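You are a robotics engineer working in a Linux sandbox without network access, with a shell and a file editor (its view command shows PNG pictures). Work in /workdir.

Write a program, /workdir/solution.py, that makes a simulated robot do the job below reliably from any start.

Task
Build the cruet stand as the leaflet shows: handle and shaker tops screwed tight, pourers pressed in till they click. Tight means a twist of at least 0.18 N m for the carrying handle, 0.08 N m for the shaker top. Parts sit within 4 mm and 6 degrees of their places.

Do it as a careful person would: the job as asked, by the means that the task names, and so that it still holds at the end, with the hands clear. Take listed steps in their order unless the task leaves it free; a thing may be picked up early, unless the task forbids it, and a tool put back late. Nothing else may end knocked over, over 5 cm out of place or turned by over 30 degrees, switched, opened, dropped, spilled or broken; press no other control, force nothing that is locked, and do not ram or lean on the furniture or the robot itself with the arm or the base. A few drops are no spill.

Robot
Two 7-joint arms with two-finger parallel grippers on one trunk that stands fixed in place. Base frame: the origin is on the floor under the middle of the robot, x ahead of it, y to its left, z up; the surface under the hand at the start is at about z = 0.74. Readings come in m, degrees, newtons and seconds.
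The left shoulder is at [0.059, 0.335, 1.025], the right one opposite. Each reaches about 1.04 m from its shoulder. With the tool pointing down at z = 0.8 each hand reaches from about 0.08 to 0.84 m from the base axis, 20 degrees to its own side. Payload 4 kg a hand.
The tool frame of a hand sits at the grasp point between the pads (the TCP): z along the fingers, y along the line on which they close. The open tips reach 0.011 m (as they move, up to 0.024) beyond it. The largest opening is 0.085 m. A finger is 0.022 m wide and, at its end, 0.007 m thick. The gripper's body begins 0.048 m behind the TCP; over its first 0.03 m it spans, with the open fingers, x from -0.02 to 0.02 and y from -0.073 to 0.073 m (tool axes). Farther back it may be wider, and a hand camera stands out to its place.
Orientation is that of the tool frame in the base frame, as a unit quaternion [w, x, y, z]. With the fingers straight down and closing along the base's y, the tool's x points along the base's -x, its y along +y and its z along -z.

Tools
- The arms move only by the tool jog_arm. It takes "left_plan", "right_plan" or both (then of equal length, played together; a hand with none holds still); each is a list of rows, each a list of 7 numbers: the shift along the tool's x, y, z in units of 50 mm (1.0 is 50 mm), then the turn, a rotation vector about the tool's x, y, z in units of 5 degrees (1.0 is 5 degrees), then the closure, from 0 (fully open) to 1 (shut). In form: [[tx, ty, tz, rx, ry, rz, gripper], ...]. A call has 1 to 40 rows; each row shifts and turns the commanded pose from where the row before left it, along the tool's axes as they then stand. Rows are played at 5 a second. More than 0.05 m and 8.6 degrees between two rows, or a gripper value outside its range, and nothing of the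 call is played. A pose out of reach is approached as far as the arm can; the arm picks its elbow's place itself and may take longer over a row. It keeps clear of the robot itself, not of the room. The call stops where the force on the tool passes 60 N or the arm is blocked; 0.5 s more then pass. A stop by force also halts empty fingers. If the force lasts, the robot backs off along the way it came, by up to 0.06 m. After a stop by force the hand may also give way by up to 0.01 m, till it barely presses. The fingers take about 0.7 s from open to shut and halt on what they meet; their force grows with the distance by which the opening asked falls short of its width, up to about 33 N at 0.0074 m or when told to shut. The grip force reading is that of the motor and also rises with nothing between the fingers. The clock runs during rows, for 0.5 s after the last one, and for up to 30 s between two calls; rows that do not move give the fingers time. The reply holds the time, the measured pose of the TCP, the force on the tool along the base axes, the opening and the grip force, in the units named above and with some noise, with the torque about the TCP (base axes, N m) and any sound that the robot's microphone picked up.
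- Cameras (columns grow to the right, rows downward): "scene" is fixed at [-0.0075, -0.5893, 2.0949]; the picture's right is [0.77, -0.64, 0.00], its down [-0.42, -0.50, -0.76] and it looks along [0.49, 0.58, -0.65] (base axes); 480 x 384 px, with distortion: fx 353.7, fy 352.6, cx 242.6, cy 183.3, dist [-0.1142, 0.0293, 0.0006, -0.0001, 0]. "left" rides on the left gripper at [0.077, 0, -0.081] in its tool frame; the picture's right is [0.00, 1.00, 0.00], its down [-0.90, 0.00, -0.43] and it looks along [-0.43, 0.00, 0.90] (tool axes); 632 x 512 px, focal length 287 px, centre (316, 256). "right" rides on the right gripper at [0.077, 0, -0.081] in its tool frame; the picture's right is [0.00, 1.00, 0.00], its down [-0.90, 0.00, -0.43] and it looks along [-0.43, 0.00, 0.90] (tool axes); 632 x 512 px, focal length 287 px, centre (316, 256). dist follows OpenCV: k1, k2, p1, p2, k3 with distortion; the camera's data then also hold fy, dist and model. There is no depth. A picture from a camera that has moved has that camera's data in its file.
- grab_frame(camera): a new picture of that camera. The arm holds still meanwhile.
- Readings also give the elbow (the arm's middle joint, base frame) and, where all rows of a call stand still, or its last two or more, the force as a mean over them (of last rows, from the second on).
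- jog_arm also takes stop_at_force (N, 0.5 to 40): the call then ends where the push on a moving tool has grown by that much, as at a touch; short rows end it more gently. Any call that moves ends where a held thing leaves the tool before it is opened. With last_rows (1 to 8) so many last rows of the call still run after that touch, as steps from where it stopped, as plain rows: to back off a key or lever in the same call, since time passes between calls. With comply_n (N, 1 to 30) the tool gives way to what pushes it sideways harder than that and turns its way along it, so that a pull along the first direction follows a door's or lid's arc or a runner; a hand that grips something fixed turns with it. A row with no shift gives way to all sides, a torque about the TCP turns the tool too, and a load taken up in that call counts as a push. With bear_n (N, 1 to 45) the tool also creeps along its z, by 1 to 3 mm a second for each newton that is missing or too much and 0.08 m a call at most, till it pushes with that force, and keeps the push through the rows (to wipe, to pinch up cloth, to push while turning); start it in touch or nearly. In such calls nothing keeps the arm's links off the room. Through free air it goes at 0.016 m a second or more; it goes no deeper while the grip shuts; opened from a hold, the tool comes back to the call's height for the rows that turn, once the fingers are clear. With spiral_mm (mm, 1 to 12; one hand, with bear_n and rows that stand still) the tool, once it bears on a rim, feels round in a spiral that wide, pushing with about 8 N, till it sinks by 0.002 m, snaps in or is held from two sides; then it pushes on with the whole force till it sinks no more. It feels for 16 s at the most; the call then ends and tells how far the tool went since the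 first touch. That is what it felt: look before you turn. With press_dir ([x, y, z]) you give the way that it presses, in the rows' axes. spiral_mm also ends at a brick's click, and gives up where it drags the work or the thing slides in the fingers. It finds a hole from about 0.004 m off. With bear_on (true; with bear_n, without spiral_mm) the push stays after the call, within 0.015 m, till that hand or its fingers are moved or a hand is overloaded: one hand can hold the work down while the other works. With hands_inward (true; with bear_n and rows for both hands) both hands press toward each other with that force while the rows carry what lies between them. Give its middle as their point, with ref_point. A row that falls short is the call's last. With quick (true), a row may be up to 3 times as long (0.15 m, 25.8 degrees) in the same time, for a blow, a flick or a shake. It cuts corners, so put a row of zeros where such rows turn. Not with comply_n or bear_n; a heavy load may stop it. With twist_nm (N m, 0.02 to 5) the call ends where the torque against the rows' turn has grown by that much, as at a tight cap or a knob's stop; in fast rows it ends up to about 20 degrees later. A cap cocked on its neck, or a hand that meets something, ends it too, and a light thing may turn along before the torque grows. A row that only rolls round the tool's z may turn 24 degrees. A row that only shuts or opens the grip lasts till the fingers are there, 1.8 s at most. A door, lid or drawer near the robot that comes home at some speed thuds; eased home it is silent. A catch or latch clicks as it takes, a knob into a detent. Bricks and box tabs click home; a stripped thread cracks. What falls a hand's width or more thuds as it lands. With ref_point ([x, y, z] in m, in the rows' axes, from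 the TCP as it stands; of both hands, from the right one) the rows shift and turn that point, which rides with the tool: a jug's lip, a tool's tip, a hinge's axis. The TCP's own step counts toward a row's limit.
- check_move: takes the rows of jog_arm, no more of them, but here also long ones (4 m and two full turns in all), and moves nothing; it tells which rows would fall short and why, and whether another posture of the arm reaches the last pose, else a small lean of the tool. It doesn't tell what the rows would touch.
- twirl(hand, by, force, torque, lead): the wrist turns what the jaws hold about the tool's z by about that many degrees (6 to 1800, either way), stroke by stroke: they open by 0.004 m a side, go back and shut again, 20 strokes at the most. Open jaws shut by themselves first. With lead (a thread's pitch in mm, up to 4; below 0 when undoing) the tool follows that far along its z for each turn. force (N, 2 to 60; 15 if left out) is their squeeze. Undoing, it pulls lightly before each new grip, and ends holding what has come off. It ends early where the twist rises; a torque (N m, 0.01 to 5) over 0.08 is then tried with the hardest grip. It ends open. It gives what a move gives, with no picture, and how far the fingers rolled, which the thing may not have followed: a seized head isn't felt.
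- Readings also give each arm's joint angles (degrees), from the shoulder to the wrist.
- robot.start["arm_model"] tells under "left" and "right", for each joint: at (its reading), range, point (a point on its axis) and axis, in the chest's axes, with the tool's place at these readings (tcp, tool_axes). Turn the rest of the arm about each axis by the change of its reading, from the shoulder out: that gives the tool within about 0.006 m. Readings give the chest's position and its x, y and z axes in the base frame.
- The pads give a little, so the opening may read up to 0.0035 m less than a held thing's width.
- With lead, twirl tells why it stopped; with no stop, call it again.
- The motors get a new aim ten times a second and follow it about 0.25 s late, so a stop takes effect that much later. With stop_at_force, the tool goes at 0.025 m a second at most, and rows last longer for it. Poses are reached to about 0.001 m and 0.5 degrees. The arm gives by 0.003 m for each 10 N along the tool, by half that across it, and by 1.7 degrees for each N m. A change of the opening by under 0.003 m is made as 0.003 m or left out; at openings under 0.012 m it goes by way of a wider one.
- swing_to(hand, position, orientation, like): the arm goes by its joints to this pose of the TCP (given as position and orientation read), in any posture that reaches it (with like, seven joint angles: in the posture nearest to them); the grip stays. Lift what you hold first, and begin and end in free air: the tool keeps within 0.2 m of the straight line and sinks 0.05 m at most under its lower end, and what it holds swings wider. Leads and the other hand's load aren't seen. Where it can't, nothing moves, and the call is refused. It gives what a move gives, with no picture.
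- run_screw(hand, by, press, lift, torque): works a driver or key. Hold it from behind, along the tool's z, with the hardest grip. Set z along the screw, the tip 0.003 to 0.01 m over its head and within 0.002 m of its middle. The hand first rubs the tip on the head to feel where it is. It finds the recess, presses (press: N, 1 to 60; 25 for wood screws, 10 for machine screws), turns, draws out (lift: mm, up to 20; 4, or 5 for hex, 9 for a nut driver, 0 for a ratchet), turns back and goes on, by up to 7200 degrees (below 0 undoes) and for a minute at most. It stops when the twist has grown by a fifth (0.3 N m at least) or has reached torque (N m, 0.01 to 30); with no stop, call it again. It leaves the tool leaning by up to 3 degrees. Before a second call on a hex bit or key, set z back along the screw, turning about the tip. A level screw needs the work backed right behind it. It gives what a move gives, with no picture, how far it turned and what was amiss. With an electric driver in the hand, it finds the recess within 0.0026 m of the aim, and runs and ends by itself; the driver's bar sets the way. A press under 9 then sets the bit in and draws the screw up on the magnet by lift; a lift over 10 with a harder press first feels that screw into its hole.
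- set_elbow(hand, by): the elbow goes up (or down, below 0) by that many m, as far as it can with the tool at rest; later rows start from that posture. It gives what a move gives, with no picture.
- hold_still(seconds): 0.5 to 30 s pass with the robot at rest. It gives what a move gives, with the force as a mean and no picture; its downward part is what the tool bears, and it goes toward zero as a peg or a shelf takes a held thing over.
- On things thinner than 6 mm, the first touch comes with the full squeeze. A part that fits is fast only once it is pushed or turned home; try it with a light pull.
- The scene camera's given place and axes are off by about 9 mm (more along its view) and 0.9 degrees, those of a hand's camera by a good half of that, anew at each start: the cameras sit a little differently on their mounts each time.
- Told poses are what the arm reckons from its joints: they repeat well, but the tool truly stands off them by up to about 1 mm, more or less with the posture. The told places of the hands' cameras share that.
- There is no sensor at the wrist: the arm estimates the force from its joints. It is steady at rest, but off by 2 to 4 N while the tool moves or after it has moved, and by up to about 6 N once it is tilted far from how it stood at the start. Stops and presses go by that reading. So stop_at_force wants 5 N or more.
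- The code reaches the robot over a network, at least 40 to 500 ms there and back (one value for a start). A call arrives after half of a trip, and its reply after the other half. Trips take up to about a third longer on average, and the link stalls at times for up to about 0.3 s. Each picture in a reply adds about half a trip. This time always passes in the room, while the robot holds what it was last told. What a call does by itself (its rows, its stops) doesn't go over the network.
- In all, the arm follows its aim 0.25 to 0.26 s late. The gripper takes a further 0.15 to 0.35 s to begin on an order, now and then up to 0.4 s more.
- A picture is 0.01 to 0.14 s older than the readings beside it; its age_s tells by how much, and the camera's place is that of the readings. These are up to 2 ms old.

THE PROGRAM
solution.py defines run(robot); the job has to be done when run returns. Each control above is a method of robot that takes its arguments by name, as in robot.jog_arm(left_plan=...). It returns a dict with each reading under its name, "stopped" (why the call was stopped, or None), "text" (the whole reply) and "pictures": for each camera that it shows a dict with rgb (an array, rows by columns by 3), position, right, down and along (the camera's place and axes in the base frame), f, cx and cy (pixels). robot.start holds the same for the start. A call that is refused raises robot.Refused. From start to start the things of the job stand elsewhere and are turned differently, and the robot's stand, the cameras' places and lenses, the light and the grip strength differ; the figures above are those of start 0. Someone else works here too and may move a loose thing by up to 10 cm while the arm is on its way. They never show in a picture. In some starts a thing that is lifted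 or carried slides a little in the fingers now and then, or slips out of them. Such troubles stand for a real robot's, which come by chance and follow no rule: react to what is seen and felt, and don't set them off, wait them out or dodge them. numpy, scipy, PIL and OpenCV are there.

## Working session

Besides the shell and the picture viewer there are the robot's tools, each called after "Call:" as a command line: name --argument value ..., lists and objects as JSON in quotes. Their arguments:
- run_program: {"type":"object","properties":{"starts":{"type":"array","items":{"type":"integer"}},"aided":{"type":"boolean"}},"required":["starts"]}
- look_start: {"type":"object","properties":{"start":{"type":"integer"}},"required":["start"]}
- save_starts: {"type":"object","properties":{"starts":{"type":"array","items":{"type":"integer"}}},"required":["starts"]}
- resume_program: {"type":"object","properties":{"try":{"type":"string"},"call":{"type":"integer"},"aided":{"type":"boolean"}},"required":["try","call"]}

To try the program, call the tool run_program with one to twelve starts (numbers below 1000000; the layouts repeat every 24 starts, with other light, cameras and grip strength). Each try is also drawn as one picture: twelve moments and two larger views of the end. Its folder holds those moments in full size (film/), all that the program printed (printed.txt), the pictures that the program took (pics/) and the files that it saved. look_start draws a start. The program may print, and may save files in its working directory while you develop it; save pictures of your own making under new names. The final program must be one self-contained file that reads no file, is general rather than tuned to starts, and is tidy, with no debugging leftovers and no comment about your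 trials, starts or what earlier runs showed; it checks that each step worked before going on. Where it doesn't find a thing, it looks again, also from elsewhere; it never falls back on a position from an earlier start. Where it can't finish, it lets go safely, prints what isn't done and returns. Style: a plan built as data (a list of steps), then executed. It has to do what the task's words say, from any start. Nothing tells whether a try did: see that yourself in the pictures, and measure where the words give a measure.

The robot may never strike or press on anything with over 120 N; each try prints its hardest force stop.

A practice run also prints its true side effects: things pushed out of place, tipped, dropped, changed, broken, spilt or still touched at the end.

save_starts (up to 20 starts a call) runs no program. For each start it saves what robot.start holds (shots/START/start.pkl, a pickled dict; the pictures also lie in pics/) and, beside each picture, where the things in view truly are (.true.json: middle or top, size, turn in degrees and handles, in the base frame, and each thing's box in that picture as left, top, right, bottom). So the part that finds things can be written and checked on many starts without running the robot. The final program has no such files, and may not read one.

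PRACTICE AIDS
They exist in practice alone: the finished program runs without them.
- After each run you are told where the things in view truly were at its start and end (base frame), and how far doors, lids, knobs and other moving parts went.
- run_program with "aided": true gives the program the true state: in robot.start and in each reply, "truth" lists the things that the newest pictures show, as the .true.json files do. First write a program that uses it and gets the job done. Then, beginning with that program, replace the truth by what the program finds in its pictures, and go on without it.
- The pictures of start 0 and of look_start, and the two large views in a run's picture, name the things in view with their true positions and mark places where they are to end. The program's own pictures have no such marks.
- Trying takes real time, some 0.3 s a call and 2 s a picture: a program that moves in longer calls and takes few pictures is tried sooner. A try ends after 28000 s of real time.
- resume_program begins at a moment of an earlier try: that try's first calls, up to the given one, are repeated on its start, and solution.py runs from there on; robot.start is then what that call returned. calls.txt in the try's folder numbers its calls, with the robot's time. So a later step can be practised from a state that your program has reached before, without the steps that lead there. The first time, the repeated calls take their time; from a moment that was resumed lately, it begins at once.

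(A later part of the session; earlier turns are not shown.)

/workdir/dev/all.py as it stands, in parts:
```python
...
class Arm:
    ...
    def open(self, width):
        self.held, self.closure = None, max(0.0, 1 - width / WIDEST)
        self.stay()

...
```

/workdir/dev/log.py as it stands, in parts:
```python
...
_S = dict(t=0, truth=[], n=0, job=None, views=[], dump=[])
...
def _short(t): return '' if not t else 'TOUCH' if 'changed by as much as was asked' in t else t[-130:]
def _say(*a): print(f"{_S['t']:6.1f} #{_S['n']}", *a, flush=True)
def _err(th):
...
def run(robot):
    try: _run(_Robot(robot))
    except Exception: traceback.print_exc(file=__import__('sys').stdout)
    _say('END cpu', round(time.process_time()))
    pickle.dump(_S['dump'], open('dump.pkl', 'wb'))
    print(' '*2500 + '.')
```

Call:
run_program --starts '[7,23,5,22,1,10]' --aided true

```text
start 7: the program ran to its end; ended at 1214 s after 726 calls; force stops 0; side effects: none; picture: runs/019_start7/film.png
truly, at the start (base frame, m): cruet stand middle [0.592, -0.093, 0.774], turned -142.0 degrees; holed rail middle [0.545, 0.13, 0.774], turned -90.0 degrees; green oil cruet middle [0.711, -0.41, 0.806], turned 128.0 degrees; brown vinegar cruet middle [0.689, -0.525, 0.763], turned 179.0 degrees; white salt shaker middle [0.694, -0.201, 0.756], turned 176.0 degrees; black pepper shaker middle [0.6, -0.285, 0.783], turned -90.0 degrees; blue toothpick pot middle [0.636, -0.373, 0.783], turned -42.0 degrees; carrying handle middle [0.655, 0.07, 0.821], turned -90.0 degrees; pourer middle [0.655, 0.19, 0.772], turned -90.0 degrees; pourer middle [0.655, 0.13, 0.772], turned -90.0 degrees; shaker top middle [0.537, -0.279, 0.758], turned -180.0 degrees; shaker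 top middle [0.566, -0.357, 0.758], turned 117.0 degrees; white cruet board middle [0.6, -0.35, 0.745], turned -90.0 degrees; red drying board middle [0.6, 0.13, 0.756], turned -90.0 degrees; blue saucer middle [0.52, -0.7, 0.758], turned -90.0 degrees
truly, at the end (base frame, m): cruet stand middle [0.381, -0.052, 0.774], turned 180.0 degrees; holed rail middle [0.381, -0.051, 0.788], turned 179.0 degrees; green oil cruet middle [0.43, -0.077, 0.812], turned 69.0 degrees; brown vinegar cruet middle [0.333, -0.076, 0.812], turned 152.0 degrees; white salt shaker middle [0.435, -0.018, 0.789], turned -27.0 degrees; black pepper shaker middle [0.329, -0.018, 0.789], turned -76.0 degrees; blue toothpick pot middle [0.636, -0.373, 0.783], turned -42.0 degrees; carrying handle middle [0.381, -0.078, 0.855], turned -99.0 degrees; pourer middle [0.43, -0.077, 0.882], turned -119.0 degrees; pourer middle [0.333, -0.076, 0.882], turned -99.0 degrees; shaker top middle [0.435, -0.018, 0.823], turned -122.0 degrees; shaker top middle [0.566, -0.357, 0.758], turned 117.0 degrees; white cruet board middle [0.6, -0.35, 0.745], turned -90.0 degrees; blue saucer middle [0.52, -0.7, 0.758], turned -90.0 degrees
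                                                                                                                                                                                                                                                                                                                                                                                                                                                                                                                                                                                                                                                                                                                                                                                                                                                                                                                                                                                                                                                                                                                                                                                                                                                                                                                                                                                                                                                                                                                                                                                                                                                                                                                                                                                                                                                                                                                                                                                                                                                                                                                                                                                                                                                                                                                                                                                                                                                                                                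                                                                                                  .

start 23: the program ran to its end; ended at 1195 s after 671 calls; force stops 0; side effects: none; picture: runs/019_start23/film.png
truly, at the start (base frame, m): cruet stand middle [0.675, 0.067, 0.774], turned 180.0 degrees; holed rail middle [0.595, 0.28, 0.774], turned -90.0 degrees; green oil cruet middle [0.844, -0.266, 0.762], turned 93.0 degrees; brown vinegar cruet middle [0.763, -0.169, 0.806], turned -40.0 degrees; white salt shaker middle [0.552, -0.178, 0.783], turned 68.0 degrees; black pepper shaker middle [0.687, -0.143, 0.783], turned -136.0 degrees; blue toothpick pot middle [0.65, -0.2, 0.783], turned -90.0 degrees; carrying handle middle [0.705, 0.22, 0.821], turned -90.0 degrees; pourer middle [0.73, 0.165, 0.75], turned 66.0 degrees; pourer middle [0.705, 0.28, 0.772], turned -90.0 degrees; shaker top middle [0.604, -0.188, 0.758], turned -18.0 degrees; shaker top middle [0.575, -0.24, 0.758], turned -90.0 degrees; white cruet board middle [0.65, -0.2, 0.745], turned -90.0 degrees; red drying board middle [0.65, 0.28, 0.756], turned -90.0 degrees
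truly, at the end (base frame, m): cruet stand middle [0.424, 0.0, 0.774], turned 173.0 degrees; holed rail middle [0.423, 0.0, 0.788], turned 173.0 degrees; green oil cruet middle [0.468, -0.033, 0.812], turned 172.0 degrees; brown vinegar cruet middle [0.373, -0.02, 0.812], turned -39.0 degrees; white salt shaker middle [0.552, -0.178, 0.783], turned 68.0 degrees; black pepper shaker middle [0.687, -0.143, 0.783], turned -136.0 degrees; blue toothpick pot middle [0.65, -0.2, 0.783], turned -90.0 degrees; carrying handle middle [0.421, -0.026, 0.855], turned -107.0 degrees; shaker top middle [0.604, -0.188, 0.758], turned -18.0 degrees; shaker top middle [0.575, -0.24, 0.758], turned -90.0 degrees; blue saucer middle [0.57, -0.55, 0.758], turned -90.0 degrees; red napkin middle [0.418, -0.727, 0.768], its own corners [[0.397, -0.697, 0.741], [0.416, -0.851, 0.741], [0.514, -0.663, 0.767], [0.432, -0.578, 0.749]], 21% lying open
truly, parts that move: cake box back wall turns from 90 (shut) to 0 (open) degrees: -0 at the start, -0 to -0 on the way, -0 at the end; cake box lid turns from 90 (shut) to 0 (open) degrees: 0 at the start, 0 to 0 on the way, 0 at the end; cake box left lid wing turns from 90 (shut) to 0 (open) degrees: 0 at the start, 0 to 0 on the way, 0 at the end; cake box right lid wing turns from 90 (shut) to 0 (open) degrees: 0 at the start, 0 to 0 on the way, 0 at the end
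                                                                                                                                                                                                                                                                                                                                                                                                                                                                                                                                                                                                                                                                                                                                                                                                                                                                                                                                                                                                                                                                                                                                                                                                                                                                                                                                                                                                                                                                                                                                                                                                                                                                                                                                                                                                                                                                                                                                                                                                                                                                                                                                                                                                                                                                                                                                                                                                                                                                                                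                                                                                                  .

start 5: the program ran to its end; ended at 282 s after 191 calls; force stops 0; side effects: none; picture: runs/019_start5/film.png
truly, at the start (base frame, m): cruet stand middle [0.634, -0.054, 0.774], turned -86.0 degrees; holed rail middle [0.595, 0.18, 0.774], turned -90.0 degrees; green oil cruet middle [0.749, -0.336, 0.806], turned -66.0 degrees; brown vinegar cruet middle [0.673, -0.13, 0.779], turned 9.0 degrees; white salt shaker middle [0.65, -0.365, 0.783], turned -90.0 degrees; black pepper shaker middle [0.566, -0.317, 0.783], turned -116.0 degrees; blue toothpick pot middle [0.681, -0.291, 0.783], turned -156.0 degrees; carrying handle middle [0.725, 0.129, 0.772], turned 134.0 degrees; pourer middle [0.64, 0.069, 0.75], turned -65.0 degrees; pourer middle [0.701, 0.071, 0.75], turned 82.0 degrees; shaker top middle [0.575, -0.26, 0.758], turned -90.0 degrees; shaker top middle [0.567, -0.205, 0.758], turned -136.0 degrees; white cruet board middle [0.65, -0.3, 0.745], turned -90.0 degrees; red drying board middle [0.65, 0.18, 0.756], turned -90.0 degrees; blue saucer middle [0.57, -0.65, 0.758], turned -90.0 degrees; glass holder middle [0.69, -0.647, 0.775], turned -90.0 degrees
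truly, at the end (base frame, m): cruet stand middle [0.421, 0.0, 0.774], turned 180.0 degrees; holed rail middle [0.595, 0.18, 0.774], turned -90.0 degrees; green oil cruet middle [0.749, -0.336, 0.806], turned -66.0 degrees; brown vinegar cruet middle [0.42, -0.241, 0.796], turned 54.0 degrees; white salt shaker middle [0.65, -0.365, 0.783], turned -90.0 degrees; black pepper shaker middle [0.566, -0.317, 0.783], turned -116.0 degrees; blue toothpick pot middle [0.681, -0.291, 0.783], turned -156.0 degrees; carrying handle middle [0.725, 0.129, 0.772], turned 134.0 degrees; pourer middle [0.64, 0.069, 0.75], turned -65.0 degrees; pourer middle [0.701, 0.071, 0.75], turned 82.0 degrees; shaker top middle [0.575, -0.26, 0.758], turned -90.0 degrees; shaker top middle [0.567, -0.205, 0.758], turned -136.0 degrees; blue saucer middle [0.57, -0.65, 0.758], turned -90.0 degrees
                                                                                                                                                                                                                                                                                                                                                                                                                                                                                                                                                                                                                                                                                                                                                                                                                                                                                                                                                                                                                                                                                                                                                                                                                                                                                                                                                                                                                                                                                                                                                                        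                                                                                                                                                                                                                                                                                                                                                                                                                                                                                                                                                                                                                                                                                                                                                                                                                                                                                                                                                                                                                          .

start 22: the program ran to its end; ended at 1235 s after 783 calls; force stops 0; side effects: none; picture: runs/019_start22/film.png
truly, at the start (base frame, m): cruet stand middle [0.719, 0.105, 0.774], turned -78.0 degrees; holed rail middle [0.647, 0.328, 0.774], turned -97.0 degrees; green oil cruet middle [0.89, -0.3, 0.762], turned -90.0 degrees; brown vinegar cruet middle [0.896, -0.06, 0.762], turned 89.0 degrees; white salt shaker middle [0.7, -0.215, 0.783], turned -90.0 degrees; black pepper shaker middle [0.72, -0.081, 0.783], turned 11.0 degrees; blue toothpick pot middle [0.61, -0.083, 0.783], turned 54.0 degrees; carrying handle middle [0.754, 0.273, 0.772], turned 141.0 degrees; pourer middle [0.764, 0.373, 0.772], turned -97.0 degrees; pourer middle [0.756, 0.314, 0.772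], turned -97.0 degrees; shaker top middle [0.638, -0.133, 0.758], turned -179.0 degrees; shaker top middle [0.756, -0.201, 0.758], turned 98.0 degrees; white cruet board middle [0.7, -0.15, 0.745], turned -90.0 degrees; red drying board middle [0.702, 0.321, 0.756], turned -97.0 degrees; blue saucer middle [0.62, -0.5, 0.758], turned -90.0 degrees
truly, at the end (base frame, m): cruet stand middle [0.423, 0.0, 0.774], turned 178.0 degrees; holed rail middle [0.422, 0.0, 0.788], turned 178.0 degrees; green oil cruet middle [0.47, -0.028, 0.812], turned 7.0 degrees; brown vinegar cruet middle [0.374, -0.027, 0.812], turned -70.0 degrees; white salt shaker middle [0.476, 0.032, 0.789], turned -123.0 degrees; black pepper shaker middle [0.371, 0.034, 0.789], turned -34.0 degrees; blue toothpick pot middle [0.61, -0.083, 0.783], turned 54.0 degrees; carrying handle middle [0.422, -0.026, 0.855], turned 48.0 degrees; pourer middle [0.374, -0.027, 0.882], turned -112.0 degrees; shaker top middle [0.476, 0.032, 0.824], turned 4.0 degrees; shaker top middle [0.756, -0.201, 0.758], turned 98.0 degrees; red napkin middle [0.468, -0.677, 0.768], its own corners [[0.447, -0.647, 0.741], [0.466, -0.801, 0.741], [0.564, -0.613, 0.767], [0.482, -0.528, 0.749]], 21% lying open; blue saucer middle [0.62, -0.5, 0.758], turned -90.0 degrees
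                                                                                                                                                                                                                                                                                                                                                                                                                                                                                                                                                                                                                                                                                                                                                                                                                                                                                                                                                                                                                                                                                                                                                                                                                                                                                                                                                                                                                                                                                                                                                                                                                                                                                                                                                                                                                                                                                                                                                                                                                                                                                                                                                                                                                                                                                                                                                                                                                                                                                                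                                                                                                  .

start 1: the program ran to its end; ended at 725 s after 478 calls; force stops 2, the hardest at 75 N; side effects: none; picture: runs/019_start1/film.png
truly, at the start (base frame, m): cruet stand middle [0.599, -0.122, 0.774], turned -8.0 degrees; holed rail middle [0.545, 0.13, 0.774], turned -90.0 degrees; green oil cruet middle [0.68, -0.53, 0.763], turned 176.0 degrees; brown vinegar cruet middle [0.703, -0.264, 0.806], turned 105.0 degrees; white salt shaker middle [0.422, -0.287, 0.756], turned 89.0 degrees; black pepper shaker middle [0.533, -0.377, 0.783], turned 68.0 degrees; blue toothpick pot middle [0.602, -0.411, 0.783], turned -108.0 degrees; carrying handle middle [0.677, 0.085, 0.772], turned 127.0 degrees; pourer middle [0.655, 0.19, 0.772], turned -90.0 degrees; pourer middle [0.548, 0.021, 0.75], turned 109.0 degrees; shaker top middle [0.587, -0.294, 0.758], turned 88.0 degrees; shaker top middle [0.658, -0.392, 0.758], turned -128.0 degrees; red drying board middle [0.6, 0.13, 0.756], turned -90.0 degrees; white cruet board middle [0.6, -0.35, 0.745], turned -90.0 degrees; cruet stand leaflet middle [0.853, -0.074, 0.873], turned -92.0 degrees; blue saucer middle [0.52, -0.7, 0.758], turned -90.0 degrees
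truly, at the end (base frame, m): cruet stand middle [0.37, -0.276, 0.791], turned -156.0 degrees; holed rail middle [0.367, -0.278, 0.804], turned -155.0 degrees; green oil cruet middle [0.68, -0.53, 0.763], turned 176.0 degrees; brown vinegar cruet middle [0.703, -0.264, 0.806], turned 105.0 degrees; white salt shaker middle [0.447, -0.249, 0.756], turned -95.0 degrees; black pepper shaker middle [0.533, -0.377, 0.783], turned 68.0 degrees; blue toothpick pot middle [0.602, -0.411, 0.783], turned -108.0 degrees; carrying handle middle [0.363, -0.308, 0.874], turned -144.0 degrees; pourer middle [0.655, 0.19, 0.772], turned -90.0 degrees; shaker top middle [0.587, -0.294, 0.758], turned 88.0 degrees; shaker top middle [0.658, -0.392, 0.758], turned -128.0 degrees; white cruet board middle [0.6, -0.35, 0.745], turned -90.0 degrees; blue saucer middle [0.52, -0.7, 0.758], turned -90.0 degrees
truly, parts that move: cake box right lid wing turns from 90 (shut) to 0 (open) degrees: 0 at the start, 0 to 0 on the way, 0 at the end; cake box lid turns from 90 (shut) to 0 (open) degrees: 0 at the start, 0 to 0 on the way, 0 at the end; cake box back wall turns from 90 (shut) to 0 (open) degrees: -0 at the start, -0 to -0 on the way, -0 at the end; cake box left lid wing turns from 90 (shut) to 0 (open) degrees: 0 at the start, 0 to 0 on the way, 0 at the end; cake box lid flap turns from 90 (shut) to 0 (open) degrees: 0 at the start, 0 to 0 on the way, 0 at the end
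                                                                                                                                                                                                                                                                                                                                                                                                                                                                                                                                                                                                                                                                                                                                                                                                                                                                                                                                                                                                                                                                                                                                                                                                                                                                                                                                                                                                                                                                                                                                                                                                                                                                                                                                                                                                                                                                                                                                                                                                                                                                                                                                                                                                                                                                                                                                                                                                                                                                                                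                                                                                                  .

start 10: the program ran to its end; ended at 438 s after 296 calls; force stops 0; side effects: none; picture: runs/019_start10/film.png
truly, at the start (base frame, m): cruet stand middle [0.639, -0.02, 0.774], turned -79.0 degrees; holed rail middle [0.57, 0.215, 0.774], turned -87.0 degrees; green oil cruet middle [0.795, -0.319, 0.762], turned 90.0 degrees; brown vinegar cruet middle [0.717, -0.236, 0.806], turned -146.0 degrees; white salt shaker middle [0.5, -0.221, 0.783], turned -127.0 degrees; black pepper shaker middle [0.703, -0.118, 0.762], turned 2.0 degrees; blue toothpick pot middle [0.592, -0.184, 0.783], turned -85.0 degrees; carrying handle middle [0.686, 0.125, 0.764], turned -155.0 degrees; pourer middle [0.677, 0.28, 0.772], turned -87.0 degrees; pourer middle [0.68, 0.22, 0.772], turned -87.0 degrees; shaker top middle [0.598, -0.231, 0.758], turned -111.0 degrees; shaker top middle [0.525, -0.29, 0.758], turned -90.0 degrees; white cruet board middle [0.6, -0.25, 0.745], turned -90.0 degrees; red drying board middle [0.625, 0.217, 0.756], turned -87.0 degrees; glass holder middle [0.64, -0.597, 0.775], turned -90.0 degrees; blue saucer middle [0.52, -0.6, 0.758], turned -90.0 degrees
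truly, at the end (base frame, m): cruet stand middle [0.419, 0.0, 0.774], turned -179.0 degrees; holed rail middle [0.418, 0.0, 0.788], turned -180.0 degrees; green oil cruet middle [0.795, -0.319, 0.762], turned 90.0 degrees; brown vinegar cruet middle [0.717, -0.236, 0.806], turned -146.0 degrees; white salt shaker middle [0.5, -0.221, 0.783], turned -127.0 degrees; black pepper shaker middle [0.422, 0.251, 0.756], turned 0.0 degrees; blue toothpick pot middle [0.592, -0.184, 0.783], turned -85.0 degrees; carrying handle middle [0.344, 0.246, 0.754], turned -8.0 degrees; shaker top middle [0.598, -0.231, 0.758], turned -111.0 degrees; shaker top middle [0.525, -0.29, 0.758], turned -90.0 degrees; blue saucer middle [0.52, -0.6, 0.758], turned -90.0 degrees; glass holder middle [0.64, -0.597, 0.775], turned -90.0 degrees; white serving board middle [0.615, -0.6, 0.745], turned -90.0 degrees; red napkin middle [0.368, -0.777, 0.768], its own corners [[0.347, -0.747, 0.741], [0.366, -0.901, 0.741], [0.464, -0.713, 0.767], [0.382, -0.628, 0.749]], 21% lying open; red drying board middle [0.625, 0.217, 0.756], turned -87.0 degrees; white cruet board middle [0.6, -0.25, 0.745], turned -90.0 degrees
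                                                                                                                                                                                                                                                                                                                                                                                                                                                                                                                                                                                                                                                                                                                                                                                                                                                                                                                                                                                                                                                                                                                                                                                                                                                                                                                                                                                                                                                                                                                                                                                                                                                                                                                                                                                                                                                                                                                                                                                                                                                                                                                                                                                                                                                                                                                                                                                                                                                                                                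                                                                                                  .
```

```bash
cd /workdir && python3 - <<'E'
s=open('/workdir/dev/log.py').read()
s=s.replace("""def _say(*a): print(f"{_S['t']:6.1f} #{_S['n']}", *a, flush=True)""","""_F = open('log.txt', 'w')
def _say(*a): print(f"{_S['t']:4.0f} #{_S['n']}", *a, file=_F, flush=True)""")
s=s.replace("traceback.print_exc(file=__import__('sys').stdout)","traceback.print_exc(file=_F); print('CRASH')")
s=s.replace("    print(' '*2500 + '.')\n","")
open('/workdir/dev/log.py','w').write(s)
E
cat > dev/show.sh <<'E'
#!/bin/bash
d=/workdir/runs/$1_start$2
f=$d/log.txt; [ -f $f ] || f=$d/printed.txt
grep -v '^ *\.$' $f | grep -v '^  File\|^    [a-z~^]\|^      *[~^]' | sed -e "s/jog_arm //; s/{'stop_at_force': \([0-9]*\)}/f\1/; s/  */ /g; s/\[ /[/g; s/ \]/]/g" | cut -c1-${W:-200}
E
dev/show.sh 019 7 | sed -n '/STEP set_in salt shaker/,$p' | head -150
```

```text
 655.4 #360 STEP set_in salt shaker cpu 45
 668.7 #368 confirm salt shaker [366, 368] True [1.15, 1.13, 1.12, 1.12, 1.08] moved [-0.6 -0.2 2.7] err [-0.6 -0.6 1.] tilt 92/90
 682.8 #376 confirm salt shaker [374, 376] True [1.7, 1.69, 1.76, 1.7, 1.63] moved [3.9 56.5 0.1] err [-1.4 -9.8 1.1] tilt 92/90
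 700.0 #385 confirm salt shaker [383, 385] True [1.01, 1.01, 1.52, 1.31, 1.32] moved [-3.3 -55.9 -0.9] err [-0.2 0.1 0.8] tilt 91/90
 718.7 #393 confirm salt shaker [391, 393] True [1.69, 1.69, 1.77, 1.69, 1.69] moved [3.6 55.3 0.6] err [-1.3 -10.4 0.9] tilt 92/90
 736.9 #401 confirm salt shaker [399, 401] True [0.99, 0.98, 1.54, 1.24, 1.4] moved [-3.4 -55.3 -0.4] err [0.1 0.1 0.9] tilt 91/90
 736.9 #401 TROUBLE the salt shaker is never where it was seen
salt shaker: the salt shaker is never where it was seen
 739.8 #402 STEP set_in salt shaker cpu 48
 757.2 #410 confirm salt shaker [408, 410] True [1.72, 1.72, 1.78, 1.71, 1.7] moved [3.3 55.4 0.4] err [-1.4 -10.3 1.] tilt 92/90
 774.4 #418 confirm salt shaker [416, 418] True [0.98, 0.98, 1.52, 1.2, 1.37] moved [-3.4 -55.3 -0.5] err [-0. 0.2 0.9] tilt 91/90
 791.9 #426 confirm salt shaker [424, 426] True [1.73, 1.73, 1.8, 1.73, 1.67] moved [3.6 55.4 0.2] err [-1.2 -10.2 0.9] tilt 91/90
 807.8 #434 confirm salt shaker [432, 434] True [0.97, 0.95, 1.49, 1.24, 1.35] moved [-3.7 -55.8 0.1] err [-0.1 -0.2 1.] tilt 91/90
 823.8 #442 confirm salt shaker [440, 442] True [1.71, 1.71, 1.77, 1.71, 1.67] moved [3.5 55.8 0.3] err [-1.3 -10.2 1.] tilt 92/90
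 823.8 #442 TROUBLE the salt shaker is never where it was seen
salt shaker: the salt shaker is never where it was seen
 826.0 #443 STEP set_in salt shaker cpu 52
 842.3 #452 confirm salt shaker [450, 452] True [0.98, 0.98, 1.51, 1.51, 1.36] moved [-3.6 -55.9 -0.2] err [-0.1 -0.3 1.] tilt 92/90
 859.0 #461 confirm salt shaker [459, 461] True [1.72, 1.64, 1.72, 1.65, 1.6] moved [-0.5 -0.8 -1.3] err [-0.8 -1.1 0.9] tilt 89/90
 859.0 #461 way salt shaker left w33/43 a45 lean 47 cost 5.8 -> U [420. 240. 740.]
 875.8 #473 in hand salt shaker 473 [0.21, 1.08] was err [-0.1 -1.3 -2.] tilt 0/0 now err [-0.1 3.6 0.1] tilt 1/0
 875.8 #473 aim [420.1 224.4 785.2]
 880.7 #477 l f6 [420.2 224.3 786.2] F [-1.5 1.1 2.2] Tz -0.3 w 32.0 TOUCH 
 882.0 #478 l f6 [420.4 224.3 786.4] F [-2. 1.1 2.1] Tz -0.32 w 32.0 TOUCH 
 892.4 #487 confirm salt shaker [485, 487] True [0.74, 1.4] moved [-1.1 -4.7 -0.1] err [-0.8 0.2 1.1] tilt 0/0
 892.4 #487 way salt shaker left w33/43 a10 lean 10 cost 1.4 -> salt shaker [433.4 -18.8 755.6]
 907.7 #500 in hand salt shaker 500 [1.16, 1.32] was err [-0.2 -0.1 0.2] tilt 0/1 now err [-0.4 -0.1 0.] tilt 0/1
 907.7 #500 confirm rail [498, 500] True [1.01, 1.0] moved [0. -0.3 -0.] err [-0.2 -1.2 -0.4] tilt 0/0 dyaw -0.1
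 907.7 #500 aim [435.6 -17.2 819.9]
 916.2 #504 l f6 [435. -17.6 821.3] F [-0.1 1.4 1.4] Tz -0.14 w 32.4 TOUCH 
 917.5 #505 l f6 [434.9 -17.5 821.4] F [-0.3 2. 0.9] Tz -0.34 w 32.4 TOUCH 
 921.5 #510 sits salt shaker [508, 510] True [1.61, 1.61] err [-0.5 -0.2 -0.4] tilt 0/0
 921.5 #510 STEP set_in pepper shaker cpu 55
 934.7 #518 confirm pepper shaker [516, 518] True [1.13, 1.13] moved [0.1 0.2 -0.] err [0.3 -1. -0.6] tilt 0/0
 934.7 #518 way pepper shaker right w33/43 a0 lean 0 cost 1.4 -> pepper shaker [329.5 -17.1 755.6]
 953.5 #532 in hand pepper shaker 532 [0.86, 1.0] was err [0.1 -0.2 -0.1] tilt 0/0 now err [0.1 -0.1 -0.1] tilt 0/0
 953.5 #532 confirm rail [530, 532] True [0.92, 0.92] moved [0.3 0.4 -0.1] err [0.1 -0.7 -0.5] tilt 0/0 dyaw 0.1
 953.5 #532 aim [329.6 -17. 820.]
 962.7 #536 r f6 [329.6 -16.4 820.7] F [0.8 -0.2 2.2] Tz 0.24 w 32.4 TOUCH 
 964.0 #537 r f6 [329.6 -16.5 820.7] F [0.9 -0.4 2.4] Tz 0.21 w 32.4 TOUCH 
 968.0 #542 sits pepper shaker [540, 542] True [1.43, 1.43] err [0.6 -0.9 -0.5] tilt 0/0
 968.0 #542 STEP set_in salt top cpu 56
 978.0 #549 confirm top [547, 549] True [1.23, 1.23] moved [-0.1 0.4 0.] err [-0.3 -0. -0.2] tilt 0/0
 978.0 #549 way top right w30/40 a0 lean 0 cost 1.7 -> salt top [433.6 -18.5 818.5]
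 994.7 #563 in hand top 563 [0.97, 1.04] was err [0.1 -0.7 -1.4] tilt 0/0 now err [-0.1 -0.8 -1.4] tilt 0/0
 994.7 #563 confirm salt shaker [561, 563] True [1.43, 1.43] moved [-0.1 -0.2 0.] err [-0.5 0.3 -0.4] tilt 0/0
 994.7 #563 aim [433.6 -18.6 845.2]
1000.2 #567 r f6 [433.6 -18.7 844.8] F [-0.2 -1.3 1.8] Tz 0.38 w 30.4 TOUCH 
1001.5 #568 r f6 [433.5 -18.9 844.8] F [-0.3 -1.2 1.5] Tz 0.39 w 30.4 TOUCH 
1005.6 #573 sits top [571, 573] True [1.42, 1.42] err [0.5 0.3 -0.9] tilt 0/0
1005.6 #573 STEP screw_top salt top cpu 58
1018.1 #581 confirm top [579, 581] True [1.52, 1.52] moved [-0.6 -0.8 0.] err [-0.2 -0.5 -0.9] tilt 0/0
1018.1 #581 way top left w30/40 a0 lean 0 cost 0.0 -> None None
1028.5 #589 l {'bear_n': 16} [434.2 -20.6 845.6] F [-2.6 2.8 13.] Tz -0.22 w 30.4 
1031.3 #590 l {'bear_n': 16} [434. -20.3 844.4] F [-0.4 2.5 13.6] Tz -0.29 w 30.4 
salt top: row 1 steps farther than a row can; nothing moved
1035.4 #593 STEP screw_top salt top cpu 58
1041.0 #599 confirm top [597, 599] True [1.59, 1.59] moved [0.8 -0.5 0.] err [-0.3 -1. 0.1] tilt 0/0
1041.0 #599 way top left w30/40 a0 lean 0 cost 0.0 -> None None
1050.8 #607 l {'bear_n': 16} [434.3 -19.8 845.6] F [-1.5 2.6 13.2] Tz -0.21 w 30.4 
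1053.5 #608 l {'bear_n': 16} [434.9 -19.9 844.4] F [-2. 3.7 16.] Tz -0.26 w 30.1 
1060.2 #613 l {'bear_n': 16} [434.6 -20.6 843.8] F [-1.6 4.9 12.9] Tz -0.19 w 30.1 
1062.9 #614 l {'bear_n': 16} [434.5 -20.1 842.9] F [0.3 4.1 15.5] Tz -0.33 w 30.1 
salt top: row 1 steps farther than a row can; nothing moved
1067.1 #617 STEP screw_top salt top cpu 59
1072.7 #623 confirm top [621, 623] True [1.64, 1.65] moved [0.5 -0. 0.] err [-0.8 -1. 1.1] tilt 0/0
1072.7 #623 way top left w30/40 a0 lean 0 cost 0.0 -> None None
1082.2 #631 l {'bear_n': 16} [435. -20.7 845.] F [-1.9 3.7 12.2] Tz -0.22 w 30.4 
1084.9 #632 l {'bear_n': 16} [434.3 -20.3 843.9] F [-3.4 4.3 15.] Tz -0.2 w 30.1 
1091.5 #637 l {'bear_n': 16} [435.2 -20.6 844.5] F [-1.4 1. 13.5] Tz -0.27 w 30.4 
1094.2 #638 l {'bear_n': 16} [434.5 -20.7 843.2] F [-1.9 3. 13.6] Tz -0.29 w 30.1 
salt top: row 1 steps farther than a row can; nothing moved
1098.5 #641 STEP screw_top salt top cpu 59
1104.2 #647 confirm top [645, 647] True [1.57, 1.56] moved [0.2 -0.7 -0.] err [-0.6 -1.7 2.1] tilt 0/0
1104.2 #647 way top left w30/40 a0 lean 0 cost 0.0 -> None None
1113.2 #654 l {'bear_n': 16} [435.1 -21.5 844.6] F [-0.2 2.1 12.7] Tz -0.31 w 30.1 
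1115.8 #655 l {'bear_n': 16} [433.7 -20.9 843.4] F [-3.2 2. 15.1] Tz -0.23 w 30.1 
1122.5 #660 l {'bear_n': 16} [434.9 -20.3 843.6] F [-1.4 1.2 12.7] Tz -0.12 w 30.4 
1125.2 #661 l {'bear_n': 16} [434.8 -20.2 842.4] F [-0.9 3.5 15.3] Tz -0.14 w 30.4 
1131.8 #666 l {'bear_n': 16} [435.1 -21.1 844.5] F [-1.7 3.5 13.2] Tz -0.3 w 30.1 
1134.5 #667 l {'bear_n': 16} [434.3 -20.7 842.9] F [-3.5 3.8 15.4] Tz -0.44 w 30.1 
1141.1 #672 l {'bear_n': 16} [435.4 -20.9 842.6] F [-1.9 0.8 12.4] Tz -0.22 w 30.1 
1143.8 #673 l {'bear_n': 16} [434.2 -20.7 841.3] F [-4. 2.7 14.7] Tz -0.18 w 30.1 
1150.7 #678 l {'bear_n': 16} [435. -20.6 842.5] F [-1.7 0.4 12.4] Tz -0.19 w 30.4 
1153.4 #679 l {'bear_n': 16} [433.5 -19.5 836.9] F [-6.3 5.2 15.9] Tz -0.21 w 30.1 
1160.4 #684 l {'bear_n': 16} [435.6 -20.4 841.5] F [-2.4 1.6 13.3] Tz -0.1 w 30.4 
1163.1 #685 l {'bear_n': 16} [433.1 -19.2 835.9] F [-4.9 5. 10.9] Tz -0.4 w 30.1 
1170.1 #690 l {'bear_n': 16} [435.7 -20.6 842.] F [-1.6 1.9 13.1] Tz -0.21 w 30.1 
1172.8 #691 l {'bear_n': 16} [433. -20.2 839.1] F [-4.2 5.6 14.8] Tz -0.23 w 30.4 
1179.6 #696 l {'bear_n': 16} [436. -21.4 841.2] F [-1.3 2.1 12.4] Tz -0.48 w 29.5 
1182.2 #697 l {'bear_n': 16} [432.8 -19.9 838.5] F [-7.5 4.2 18.2] Tz -0.04 w 30.1 
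salt top: row 1 steps farther than a row can; nothing moved
1186.3 #700 STEP screw_top salt top cpu 59
1191.9 #706 confirm top [704, 706] True [1.42, 1.43] moved [0.6 0.9 -0.] err [0.1 -1.8 4.] tilt 0/0
1191.9 #706 way top left w30/40 a0 lean 0 cost 0.0 -> None None
1201.8 #714 l {'bear_n': 16} [435.8 -19.8 845.5] F [-1. 0.7 12.9] Tz -0.34 w 30.4 
1204.5 #715 l {'bear_n': 16} [433.7 -19.4 845.4] F [-6. 3.6 15.4] Tz -0.18 w 30.4 
salt top: row 1 steps farther than a row can; nothing moved
Not done: screw top (salt top), set in (pepper top), screw top (pepper top), set in (toothpick pot)
1214.3 #721 END cpu 60
```

```bash
cd /workdir && dev/show.sh 019 5 | sed -n '/STEP set_in rail/,$p' | head -40; echo ======; dev/show.sh 019 10 | sed -n '2,$p' | grep -v "f6\|aim" | head -70
```

```text
======
 62.2 #43 stock rai569,215 sta639,-20 oil796,-318L vin717,-236 pot592,-184 pep704,-118L sal500,-221 han685,125L top598,-231 pou679,220 top525,-290 pou676,280
 62.2 #43 STEP draw_near stand cpu 31
 110.1 #51 confirm pepper shaker [49, 51] True [1.15, 1.16, 1.22, 1.08, 1.15] moved [0.4 56. 9.9] err [-0.8 -8.9 -2.8] tilt 98/79
 129.7 #61 confirm pepper shaker [59, 61] True [1.23, 1.25, 1.21, 1.19, 1.18] moved [-0.2 1.8 0.1] err [-0.2 -7.1 -2.8] tilt 98/79
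 129.7 #61 way pepper shaker right w33/43 a90 lean 8 cost 6.9 -> L [420. 273. 756.5]
 146.9 #73 in hand pepper shaker 73 [0.94, 1.39] was err [0.6 -7.6 -1.2] tilt 90/89 now err [0.6 -10.6 -3.8] tilt 92/89
 169.7 #87 confirm stand [85, 87] True [1.28, 1.28] moved [-0.9 -0.3 -0.1] err [-1. -0.2 -0.3] tilt 0/0 dyaw -0.3
 169.7 #87 way stand right w25/35 a0 lean 0 cost 1.0 -> U [420. 0. 740.]
 191.1 #99 in hand stand 99 [0.84, 1.18] was err [0.1 -0.3 0.2] tilt 0/0 dyaw 0.1 now err [0.3 -0.2 -3.1] tilt 0/0 dyaw -0.3
 224.1 #118 confirm stand [111, 115, 118] True [1.3, 1.3] moved [-1.9 -0.1 -0.1] err [-1.1 -0.2 -0.1] tilt 0/0 dyaw -0.3
 224.1 #118 STEP set_in rail cpu 36
 234.0 #124 confirm rail [122, 124] True [1.87, 1.87] moved [-0.2 0.4 -0.2] err [-0.9 0.1 -0.5] tilt 0/0 dyaw -0.3
 234.0 #124 way rail left w48/68 a0 lean 0 cost 1.3 -> rail [417.9 -0.2 783.9]
 251.5 #137 in hand rail 137 [1.47, 1.45] was err [-0.6 0.7 -1.2] tilt 0/0 dyaw -0.2 now err [-0.6 1.2 -0.9] tilt 0/0 dyaw -0.1
 251.5 #137 confirm stand [135, 137] True [1.03, 1.03] moved [-1. 1.4 0.] err [-2.1 1.2 -0.1] tilt 0/0 dyaw -0.1
 266.9 #148 sits rail [146, 148] True [1.78, 1.78] err [-1.1 1.2 -0.1] tilt 0/0 dyaw 0.9
 266.9 #148 STEP set_in handle cpu 37
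 278.2 #155 confirm handle [153, 155] True [1.24, 1.24, 1.07, 0.94] moved [0.2 0.2 -1.1] err [-0.8 0.3 0.2] tilt 77/79
 278.2 #155 way handle left w10/20 a75 lean 4 cost 7.7 -> L [350. 303.5 755.]
 294.7 #167 in hand handle 167 [1.33, 1.35] was err [-0.5 -0.8 -0.2] tilt 90/91 now err [-0.5 -0.5 0.] tilt 90/91
 316.8 #181 confirm handle [179, 181] True [0.8, 1.28, 1.19, 0.89] moved [4. 1.5 -9.3] err [-1.3 1.8 -2.4] tilt 85/88
 321.7 #186 confirm handle [184, 186] True [1.25, 1.24, 1.24, 1.11] moved [-0.2 -0.3 -1.] err [-1.5 1.5 -2.9] tilt 85/88
 321.7 #186 way handle left w10/20 a60 lean 25 cost 5.2 -> U [420. 320. 740.]
 335.5 #196 l {} [360.5 242.1 844.1] F [-0.7 -0.3 -1.8] Tz -0.21 w 10.0 {' reach, approached as far as the arm can': 'row 3 (row 3: joint 6, 7 at its end (1 is at the shoulder); short by 0.003 m and 6
 335.5 #196 ELBOW [-6. 80. -96. 116. 68. 117. 175.] [39. 32. 0. 117. 28. 54. -132.] [360.5 242.1 844.1]
 336.5 #197 -> [-6. 80. -96. 116. 68. 117. 175.]
 337.5 #198 l {} [359.8 243.1 844.3] F [0.2 -0.1 -1.4] Tz -0.11 w 10.0 {' reach, approached as far as the arm can': 'row 1 (row 1: joint 6, 7 at its end (1 is at the shoulder); short by 0.005 m and 8.
 337.5 #198 ELBOW [-6. 80. -96. 116. 68. 117. 175.] [39. 31. 0. 117. 28. 54. -132.] [359.8 243.1 844.3]
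 338.5 #199 -> [-6. 80. -96. 116. 68. 117. 175.]
 339.4 #200 l {} [359. 242.5 844.1] F [-0.1 1.6 -1.5] Tz -0.08 w 10.0 {' reach, approached as far as the arm can': 'row 1 (row 1: joint 6, 7 at its end (1 is at the shoulder); short by 0.005 m and 8.0
 339.4 #200 ELBOW [-6. 80. -96. 116. 68. 117. 175.] [39. 31. 0. 118. 28. 53. -132.] [359. 242.5 844.1]
 340.4 #201 -> [-6. 80. -96. 116. 68. 117. 175.]
 341.3 #202 l {} [357.7 242.5 843.6] F [-0.6 1.6 -0.5] Tz -0.1 w 10.0 {' reach, approached as far as the arm can': 'row 1 (row 1: joint 6, 7 at its end (1 is at the shoulder); short by 0.005 m and 8.0
 341.3 #202 ELBOW [-6. 80. -96. 116. 68. 117. 175.] [39. 32. 0. 117. 28. 54. -132.] [357.7 242.5 843.6]
 342.3 #203 -> [-6. 80. -96. 116. 68. 117. 175.]
 342.3 #203 TROUBLE the left arm finds no clear way
handle: the left arm finds no clear way
 344.2 #205 l {} [356.6 243.2 843.3] F [-1.3 2. -2.7] Tz -0.19 w 10.0 {' reach, approached as far as the arm can': 'row 1 (row 1: joint 6, 7 at its end (1 is at the shoulder); short by 0.002 m and 4.0
 344.2 #205 ELBOW [-8. 81. -99. 118. 68. 118. 176.] [37. 30. 0. 119. 26. 51. -128.] [356.6 243.2 843.3]
 345.2 #206 -> [-8. 81. -99. 118. 68. 118. 176.]
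 346.1 #207 l {} [354.5 243.3 843.1] F [-2.9 0.8 -0.6] Tz -0.14 w 10.0 {' reach, approached as far as the arm can': 'row 1 (row 1: joint 6, 7 at its end (1 is at the shoulder); short by 0.002 m and 4.
 346.1 #207 ELBOW [-11. 83. -103. 119. 68. 118. 175.] [35. 28. 0. 120. 23. 48. -125.] [354.5 243.3 843.1]
 347.1 #208 -> [-11. 83. -103. 119. 68. 118. 175.]
 348.1 #209 l {} [352.4 243.2 843.1] F [-1.2 2.4 0.] Tz -0.11 w 10.0 {' reach, approached as far as the arm can': 'row 1 (row 1: joint 6, 7 at its end (1 is at the shoulder); short by 0.003 m and 4.0 
 348.1 #209 ELBOW [-13. 85. -106. 120. 68. 118. 176.] [32. 26. 0. 121. 20. 45. -120.] [352.4 243.2 843.1]
 349.1 #210 -> [-13. 85. -106. 120. 69. 117. 175.]
 350.0 #211 l {} [351. 243.3 843.] F [-0.5 1. 0.4] Tz -0.03 w 10.0 {' reach, approached as far as the arm can': 'row 1 (row 1: joint 6, 7 at its end (1 is at the shoulder); short by 0.002 m and 6.0 de
 350.0 #211 ELBOW [-14. 86. -108. 121. 69. 118. 175.] [31. 26. 0. 122. 19. 44. -118.] [351. 243.3 843.]
 351.0 #212 -> [-14. 86. -108. 121. 69. 118. 175.]
 351.0 #212 TROUBLE the left arm finds no clear way
 359.7 #216 STEP set_in handle cpu 41
 359.7 #216 SEARCH handle [350. 244.8 758.8]
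 360.9 #217 l {} [351.5 226.1 875.9] F [0.3 1. 1.] Tz -0.21 w 19.6 {' reach, approached as far as the arm can': 'row 2 (row 2: joint 6, 7 at its end (1 is at the shoulder); short by 0.022 m and 0.0 de
 360.9 #217 ELBOW [-12. 81. -110. 117. 65. 117. 176.] [33. 22. 0. 118. 16. 51. -117.] [351.5 226.1 875.9]
 361.9 #218 -> [-12. 81. -110. 117. 65. 117. 176.]
 362.8 #219 l {} [350. 225.3 893.7] F [-1.1 0. 0.8] Tz -0.21 w 19.6 {' reach, approached as far as the arm can': 'row 1 (row 1: joint 6, 7 at its end (1 is at the shoulder); short by 0.01 m and 0.0 de
 362.8 #219 ELBOW [-12. 78. -111. 116. 63. 118. 175.] [33. 20. 0. 118. 16. 54. -117.] [350. 225.3 893.7]
 363.8 #220 -> [-12. 78. -111. 116. 63. 118. 175.]
 364.7 #221 l {} [348.6 225.4 905.4] F [-2.5 1.7 0.2] Tz -0.17 w 19.6 {' reach, approached as far as the arm can': 'row 1 (row 1: joint 6, 7 at its end (1 is at the shoulder); short by 0.025 m and 0.0
 364.7 #221 ELBOW [-12. 77. -112. 116. 61. 118. 175.] [34. 18. 0. 117. 15. 56. -117.] [348.6 225.4 905.4]
 365.7 #222 -> [-12. 77. -112. 116. 61. 118. 175.]
 366.6 #223 l {} [346.1 224.5 917.] F [-2.3 0.6 0.7] Tz -0.22 w 19.6 {' reach, approached as far as the arm can': 'row 1 (row 1: joint 6, 7 at its end (1 is at the shoulder); short by 0.013 m and 0.0 
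 366.6 #223 ELBOW [-12. 75. -112. 115. 60. 117. 176.] [34. 17. 0. 116. 15. 58. -116.] [346.1 224.5 917.]
 367.6 #224 -> [-12. 75. -112. 115. 60. 117. 176.]
 367.6 #224 TROUBLE the left arm finds no clear way
handle: the left arm finds no clear way
 368.7 #225 l {} [345.3 221.5 926.2] F [-1.3 -1. 0.1] Tz -0.22 w 19.6 {' reach, approached as far as the arm can': 'row 2 (row 2: joint 6, 7 at its end (1 is at the shoulder); short by 0.01 m and 0.0 
 368.7 #225 STEP set_in handle cpu 41
 368.7 #225 SEARCH handle [350. 244.8 758.8]
 370.9 #227 l {} [346. 276.1 930.] F [-0.1 1.1 1.3] Tz -0.03 w 19.6 {' reach, approached as far as the arm can': 'row 3 (row 3: joint 6, 7 at its end (1 is at the shoulder); short by 0.028 m and 8.0 d
```

```bash
cd /workdir && W=170 dev/show.sh 019 1 | sed -n '/STEP set_in handle/,$p' | grep -v " aim" | head -75
```

```text
 194.8 #109 STEP set_in handle cpu 35
 202.7 #116 confirm handle [114, 116] True [0.76, 1.09, 1.11, 0.79] moved [-4.7 -2.2 -1.] err [1.2 1.2 -6.5] tilt 91/88
 202.7 #116 way handle left w10/20 a90 lean 1 cost 7.2 -> L [420. 303.5 755.]
 217.4 #128 in hand handle 128 [0.48, 0.83] was err [-0.1 -0.2 -5.9] tilt 90/87 now err [-0.1 4.1 -6.3] tilt 90/87
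 222.5 #132 l f6 [420.5 256.6 768.8] F [-1.2 1.9 0.3] Tz 0.1 w 9.5 
 229.0 #139 confirm handle [137, 139] True [1.11, 1.1, 1.1, 0.89, 1.04] moved [-0.4 -3.1 3.4] err [0.4 0.4 1.3] tilt 87/88
 229.0 #139 way handle left w10/20 a90 lean 0 cost 6.9 -> L [420. 383.5 755.]
 241.1 #150 in hand handle 150 [0.97, 1.02] was err [0.5 0.7 0.7] tilt 90/91 now err [0.6 0.9 0.7] tilt 90/91
 246.1 #154 l f6 [419.5 323.5 774.1] F [0.5 1.9 0.5] Tz 0.09 w 9.9 TOUCH 
 247.4 #155 l f6 [420.4 322.9 773.3] F [0.5 2.7 1.3] Tz -0.01 w 9.9 TOUCH 
 260.7 #164 confirm handle [162, 164] True [1.24, 1.23, 1.08, 0.92, 0.98] moved [-0.1 -1.5 -1.4] err [1.1 -0.9 0.9] tilt 88/88
 260.7 #164 way handle left w10/20 a60 lean 30 cost 4.9 -> U [420. 240. 740.]
 277.3 #175 in hand handle 175 [0.0, 0.0] was err [0.6 -1.9 0.5] tilt 0/0 now err [0.6 -1.9 0.5] tilt 0/0
 282.3 #179 l f6 [415.6 222.8 810.3] F [0.4 3.1 2.] Tz -0.2 w 9.9 TOUCH 
 283.5 #180 l f6 [415.4 222.7 810.3] F [0.4 2.7 2.4] Tz -0.05 w 9.9 TOUCH 
 294.1 #188 confirm handle [186, 188] True [1.22, 1.21] moved [0.8 3.1 -0.] err [0.7 1.1 1.] tilt 0/0
 294.1 #188 way handle left w30/40 a0 lean 0 cost 0.5 -> handle [377.6 -76. 796.9]
 308.5 #199 in hand handle 199 [0.91, 1.0] was err [0.5 1. 0.2] tilt 0/0 now err [0.6 1. 0.] tilt 0/0
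 308.5 #199 confirm rail [197, 199] True [1.62, 1.62] moved [1.4 -0. -0.2] err [1.5 0. -0.3] tilt 0/0 dyaw -0.4
 313.8 #203 l f6 [377.7 -76.2 934.8] F [-0.1 1.9 0.9] Tz 0.01 w 29.6 TOUCH 
 315.1 #204 l f6 [377.9 -76.1 934.3] F [0.3 2.3 0.3] Tz -0.15 w 29.6 TOUCH 
 332.8 #205 l {'bear_n': 10, 'spiral_mm': 4} [383.2 -86.9 923.8] F [-0.9 0. 7.4] Tz -0.22 w 29.6 {'the left tool went since the first touch': [0.0054, -0.0111, 0.0002]}
 336.6 #207 ELBOW [42. 34. -16. 74. 9. 74. 2.] [52. 33. 0. 73. -0. 73. 8.] [389.4 -85.8 978.9]
 337.5 #208 -> [42. 34. -16. 73. 9. 74. 2.]
 339.4 #212 sits handle [210, 212] False [0.2, 0.92] err [-3.2 13. 0.2] tilt 0/0
 364.9 #228 sits handle [217, 219, 222, 225, 228] False [0.6, 0.99] err [-3.2 13. 0.2] tilt 0/0
 364.9 #228 TROUBLE it does not sit in its place
handle: it does not sit in its place
 364.9 #228 STEP set_in handle cpu 42
 364.9 #228 SEARCH handle [378.8 -76. 860.2]
 500.2 #320 found [382.4 -88.6 855.2] [-0. 0. 1.]
 515.6 #326 confirm handle [324, 326] True [1.06, 1.06] moved [-2. 0.6 0.] err [-1.6 1.1 -4.7] tilt 0/0
 515.6 #326 way handle right w30/40 a0 lean 0 cost 0.5 -> handle [378.8 -76. 796.7]
 528.9 #338 in hand handle 338 [1.17, 1.29] was err [-3.2 1.5 -5.4] tilt 0/1 now err [-3.2 1.4 -5.4] tilt 0/1
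 528.9 #338 confirm rail [336, 338] False [0.31, 0.46] moved [0. 0. 0.] err [0.5 2. -51.3] tilt 0/1 dyaw -9.4
 528.9 #338 TROUBLE the stand is not where it was
handle: the stand is not where it was
 533.3 #341 ELBOW [-32. 21. -62. 121. 24. 51. -59.] [18. 11. 0. 123. 0. 46. -33.] [354.4 -241.4 913.7]
 534.9 #342 -> [-15. 15. -37. 122. 12. 47. -45.]
 535.8 #344 in hand handle 344 [0.82, 1.23] was err [-3.9 1.1 -16.8] tilt 1/0 now err [-4.8 1.1 -6.4] tilt 1/0
 537.6 #345 r {} [351.2 -240.9 881.2] F [-0.8 0.6 -8.4] Tz 0.09 w 33.1 the force on the tool passed its limit at 74 N (the readings are from after the stop); the commande
 537.6 #345 TROUBLE the right arm was stopped: stopped in row 4 (right hand): the force on the tool passed its limit at 74 N (the readings are from after the stop); the c
 538.6 #346 r f6 [350.7 -241.2 881.2] F [-0.3 0.6 -5.8] Tz -0.01 w 33.1 TOUCH {'stops so far': '1, the hardest at 74 N'}
 540.0 #347 r {} [351.3 -240.3 881.3] F [-0.3 0.7 0.1] Tz -0.03 w 43.7 {'stops so far': '1, the hardest at 74 N'}
 542.3 #348 r {} [350.9 -240. 939.8] F [-1.6 0.4 0.9] Tz -0.04 w 43.7 {'stops so far': '1, the hardest at 74 N'}
 542.3 #348 STEP set_in handle cpu 59
 542.3 #348 SEARCH rail [378.5 -50. 791.7]
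 545.0 #349 r {} [379.1 -163.9 940.2] F [-1.6 -0.1 -0.9] Tz 0.11 w 43.7 {'stops so far': '1, the hardest at 74 N'}
 545.8 #350 r {} [377.8 -163.8 929.8] F [0.2 0.4 1.1] Tz 0.26 w 43.7 {'stops so far': '1, the hardest at 74 N'}
 549.7 #352 r {} [492.2 -49.8 930.6] F [-0.2 0.5 2.2] Tz 0.07 w 43.7 {'stops so far': '1, the hardest at 74 N'}
 550.6 #354 r {} [491.7 -49.2 959.1] F [0.9 0.6 1.] Tz 0.09 w 43.7 {'stops so far': '1, the hardest at 74 N'}
 553.1 #355 r {} [404.4 -5.1 959.1] F [0.1 1.7 1.6] Tz -0.02 w 43.7 {'stops so far': '1, the hardest at 74 N'}
 554.9 #357 r {} [379.5 63.1 959.] F [-1.1 -0.5 1.1] Tz 0.16 w 43.7 {'stops so far': '1, the hardest at 74 N'}
 555.7 #358 r {} [378.1 63.6 930.1] F [-0.9 1. 1.6] Tz 0.04 w 43.7 {'stops so far': '1, the hardest at 74 N'}
 557.4 #360 r {} [378.1 63.6 963.6] F [-0.5 0.2 1.5] Tz -0.02 w 43.7 {'stops so far': '1, the hardest at 74 N'}
 560.6 #361 r {} [401.4 -49.4 964.8] F [1. 1.4 2.1] Tz -0.04 w 43.7 {'stops so far': '1, the hardest at 74 N'}
 560.6 #362 found [355.6 -210.8 791.5] [-0. -0. 1.]
 560.6 #362 SEARCH handle [350.8 -241.6 828.4]
 570.8 #363 r {} [362.9 -222.6 964.8] F [-0.4 0.9 1.1] Tz -0.05 w 43.7 {'stops so far': '1, the hardest at 74 N'}
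 573.4 #365 r {} [350.7 -355.3 964.9] F [0.9 1.5 0.8] Tz 0.18 w 43.7 {'stops so far': '1, the hardest at 74 N'}
 574.1 #366 r {} [350.2 -354.4 930.2] F [0. 1.5 2.6] Tz 0.06 w 43.7 {'stops so far': '1, the hardest at 74 N'}
 577.3 #368 r {} [449.4 -298.7 929.8] F [0.4 -1.4 1.2] Tz -0.03 w 43.7 {'stops so far': '1, the hardest at 74 N'}
 580.5 #370 r {} [407. -143.2 930.] F [0.8 -0.8 0.2] Tz 0.01 w 43.7 {'stops so far': '1, the hardest at 74 N'}
 581.6 #372 r {} [406.7 -143.9 959.5] F [0.4 -0.4 0.] Tz 0.0 w 43.7 {'stops so far': '1, the hardest at 74 N'}
 583.8 #373 r {} [325.3 -196.4 959.5] F [0.6 1.4 1.1] Tz -0.03 w 43.7 {'stops so far': '1, the hardest at 74 N'}
 586.8 #375 r {} [325. -196.1 1049.3] F [-0.5 1.1 -0.1] Tz -0.05 w 43.7 {'stops so far': '1, the hardest at 74 N'}
 589.4 #376 r {} [350.2 -448.9 1050.1] F [-0.5 1.7 1.3] Tz -0.09 w 43.7 {'stops so far': '1, the hardest at 74 N'}
 592.8 #377 l {} [450.2 279.4 1050.5] F [1.1 1.9 2.7] Tz 0.05 w 40.3 {'stops so far': '1, the hardest at 74 N'}
 593.6 #378 l {} [450.1 280.4 1029.7] F [1.3 2.7 2.1] Tz 0.1 w 40.3 {'stops so far': '1, the hardest at 74 N'}
 595.5 #380 l {} [660.2 299.3 1029.2] F [-1.8 2.7 1.1] Tz -0.18 w 40.3 {'stops so far': '1, the hardest at 74 N'}
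 596.5 #381 l {} [659.5 299.9 1020.5] F [-2. 2.4 1.4] Tz -0.09 w 40.3 {'stops so far': '1, the hardest at 74 N'}
 599.0 #383 l {} [602.5 91.2 1021.4] F [1. 2.7 0.3] Tz -0.17 w 40.3 {' reach, approached as far as the arm can': 'row 6 (row 6: joint 1 at its end (1 is at the shoulder);
 599.0 #383 ELBOW [176. -57. 96. 60. 63. 99. 114.] [26. 38. 0. 57. 3. 81. 144.] [602.5 91.2 1021.4]
 599.9 #384 -> [176. -57. 96. 60. 63. 99. 114.]
 600.7 #385 l {} [602. 90.4 1021.5] F [0.4 3.3 1.3] Tz -0.02 w 40.3 {' reach, approached as far as the arm can': 'row 1 (row 1: joint 1 at its end (1 is at the shoulder);
```

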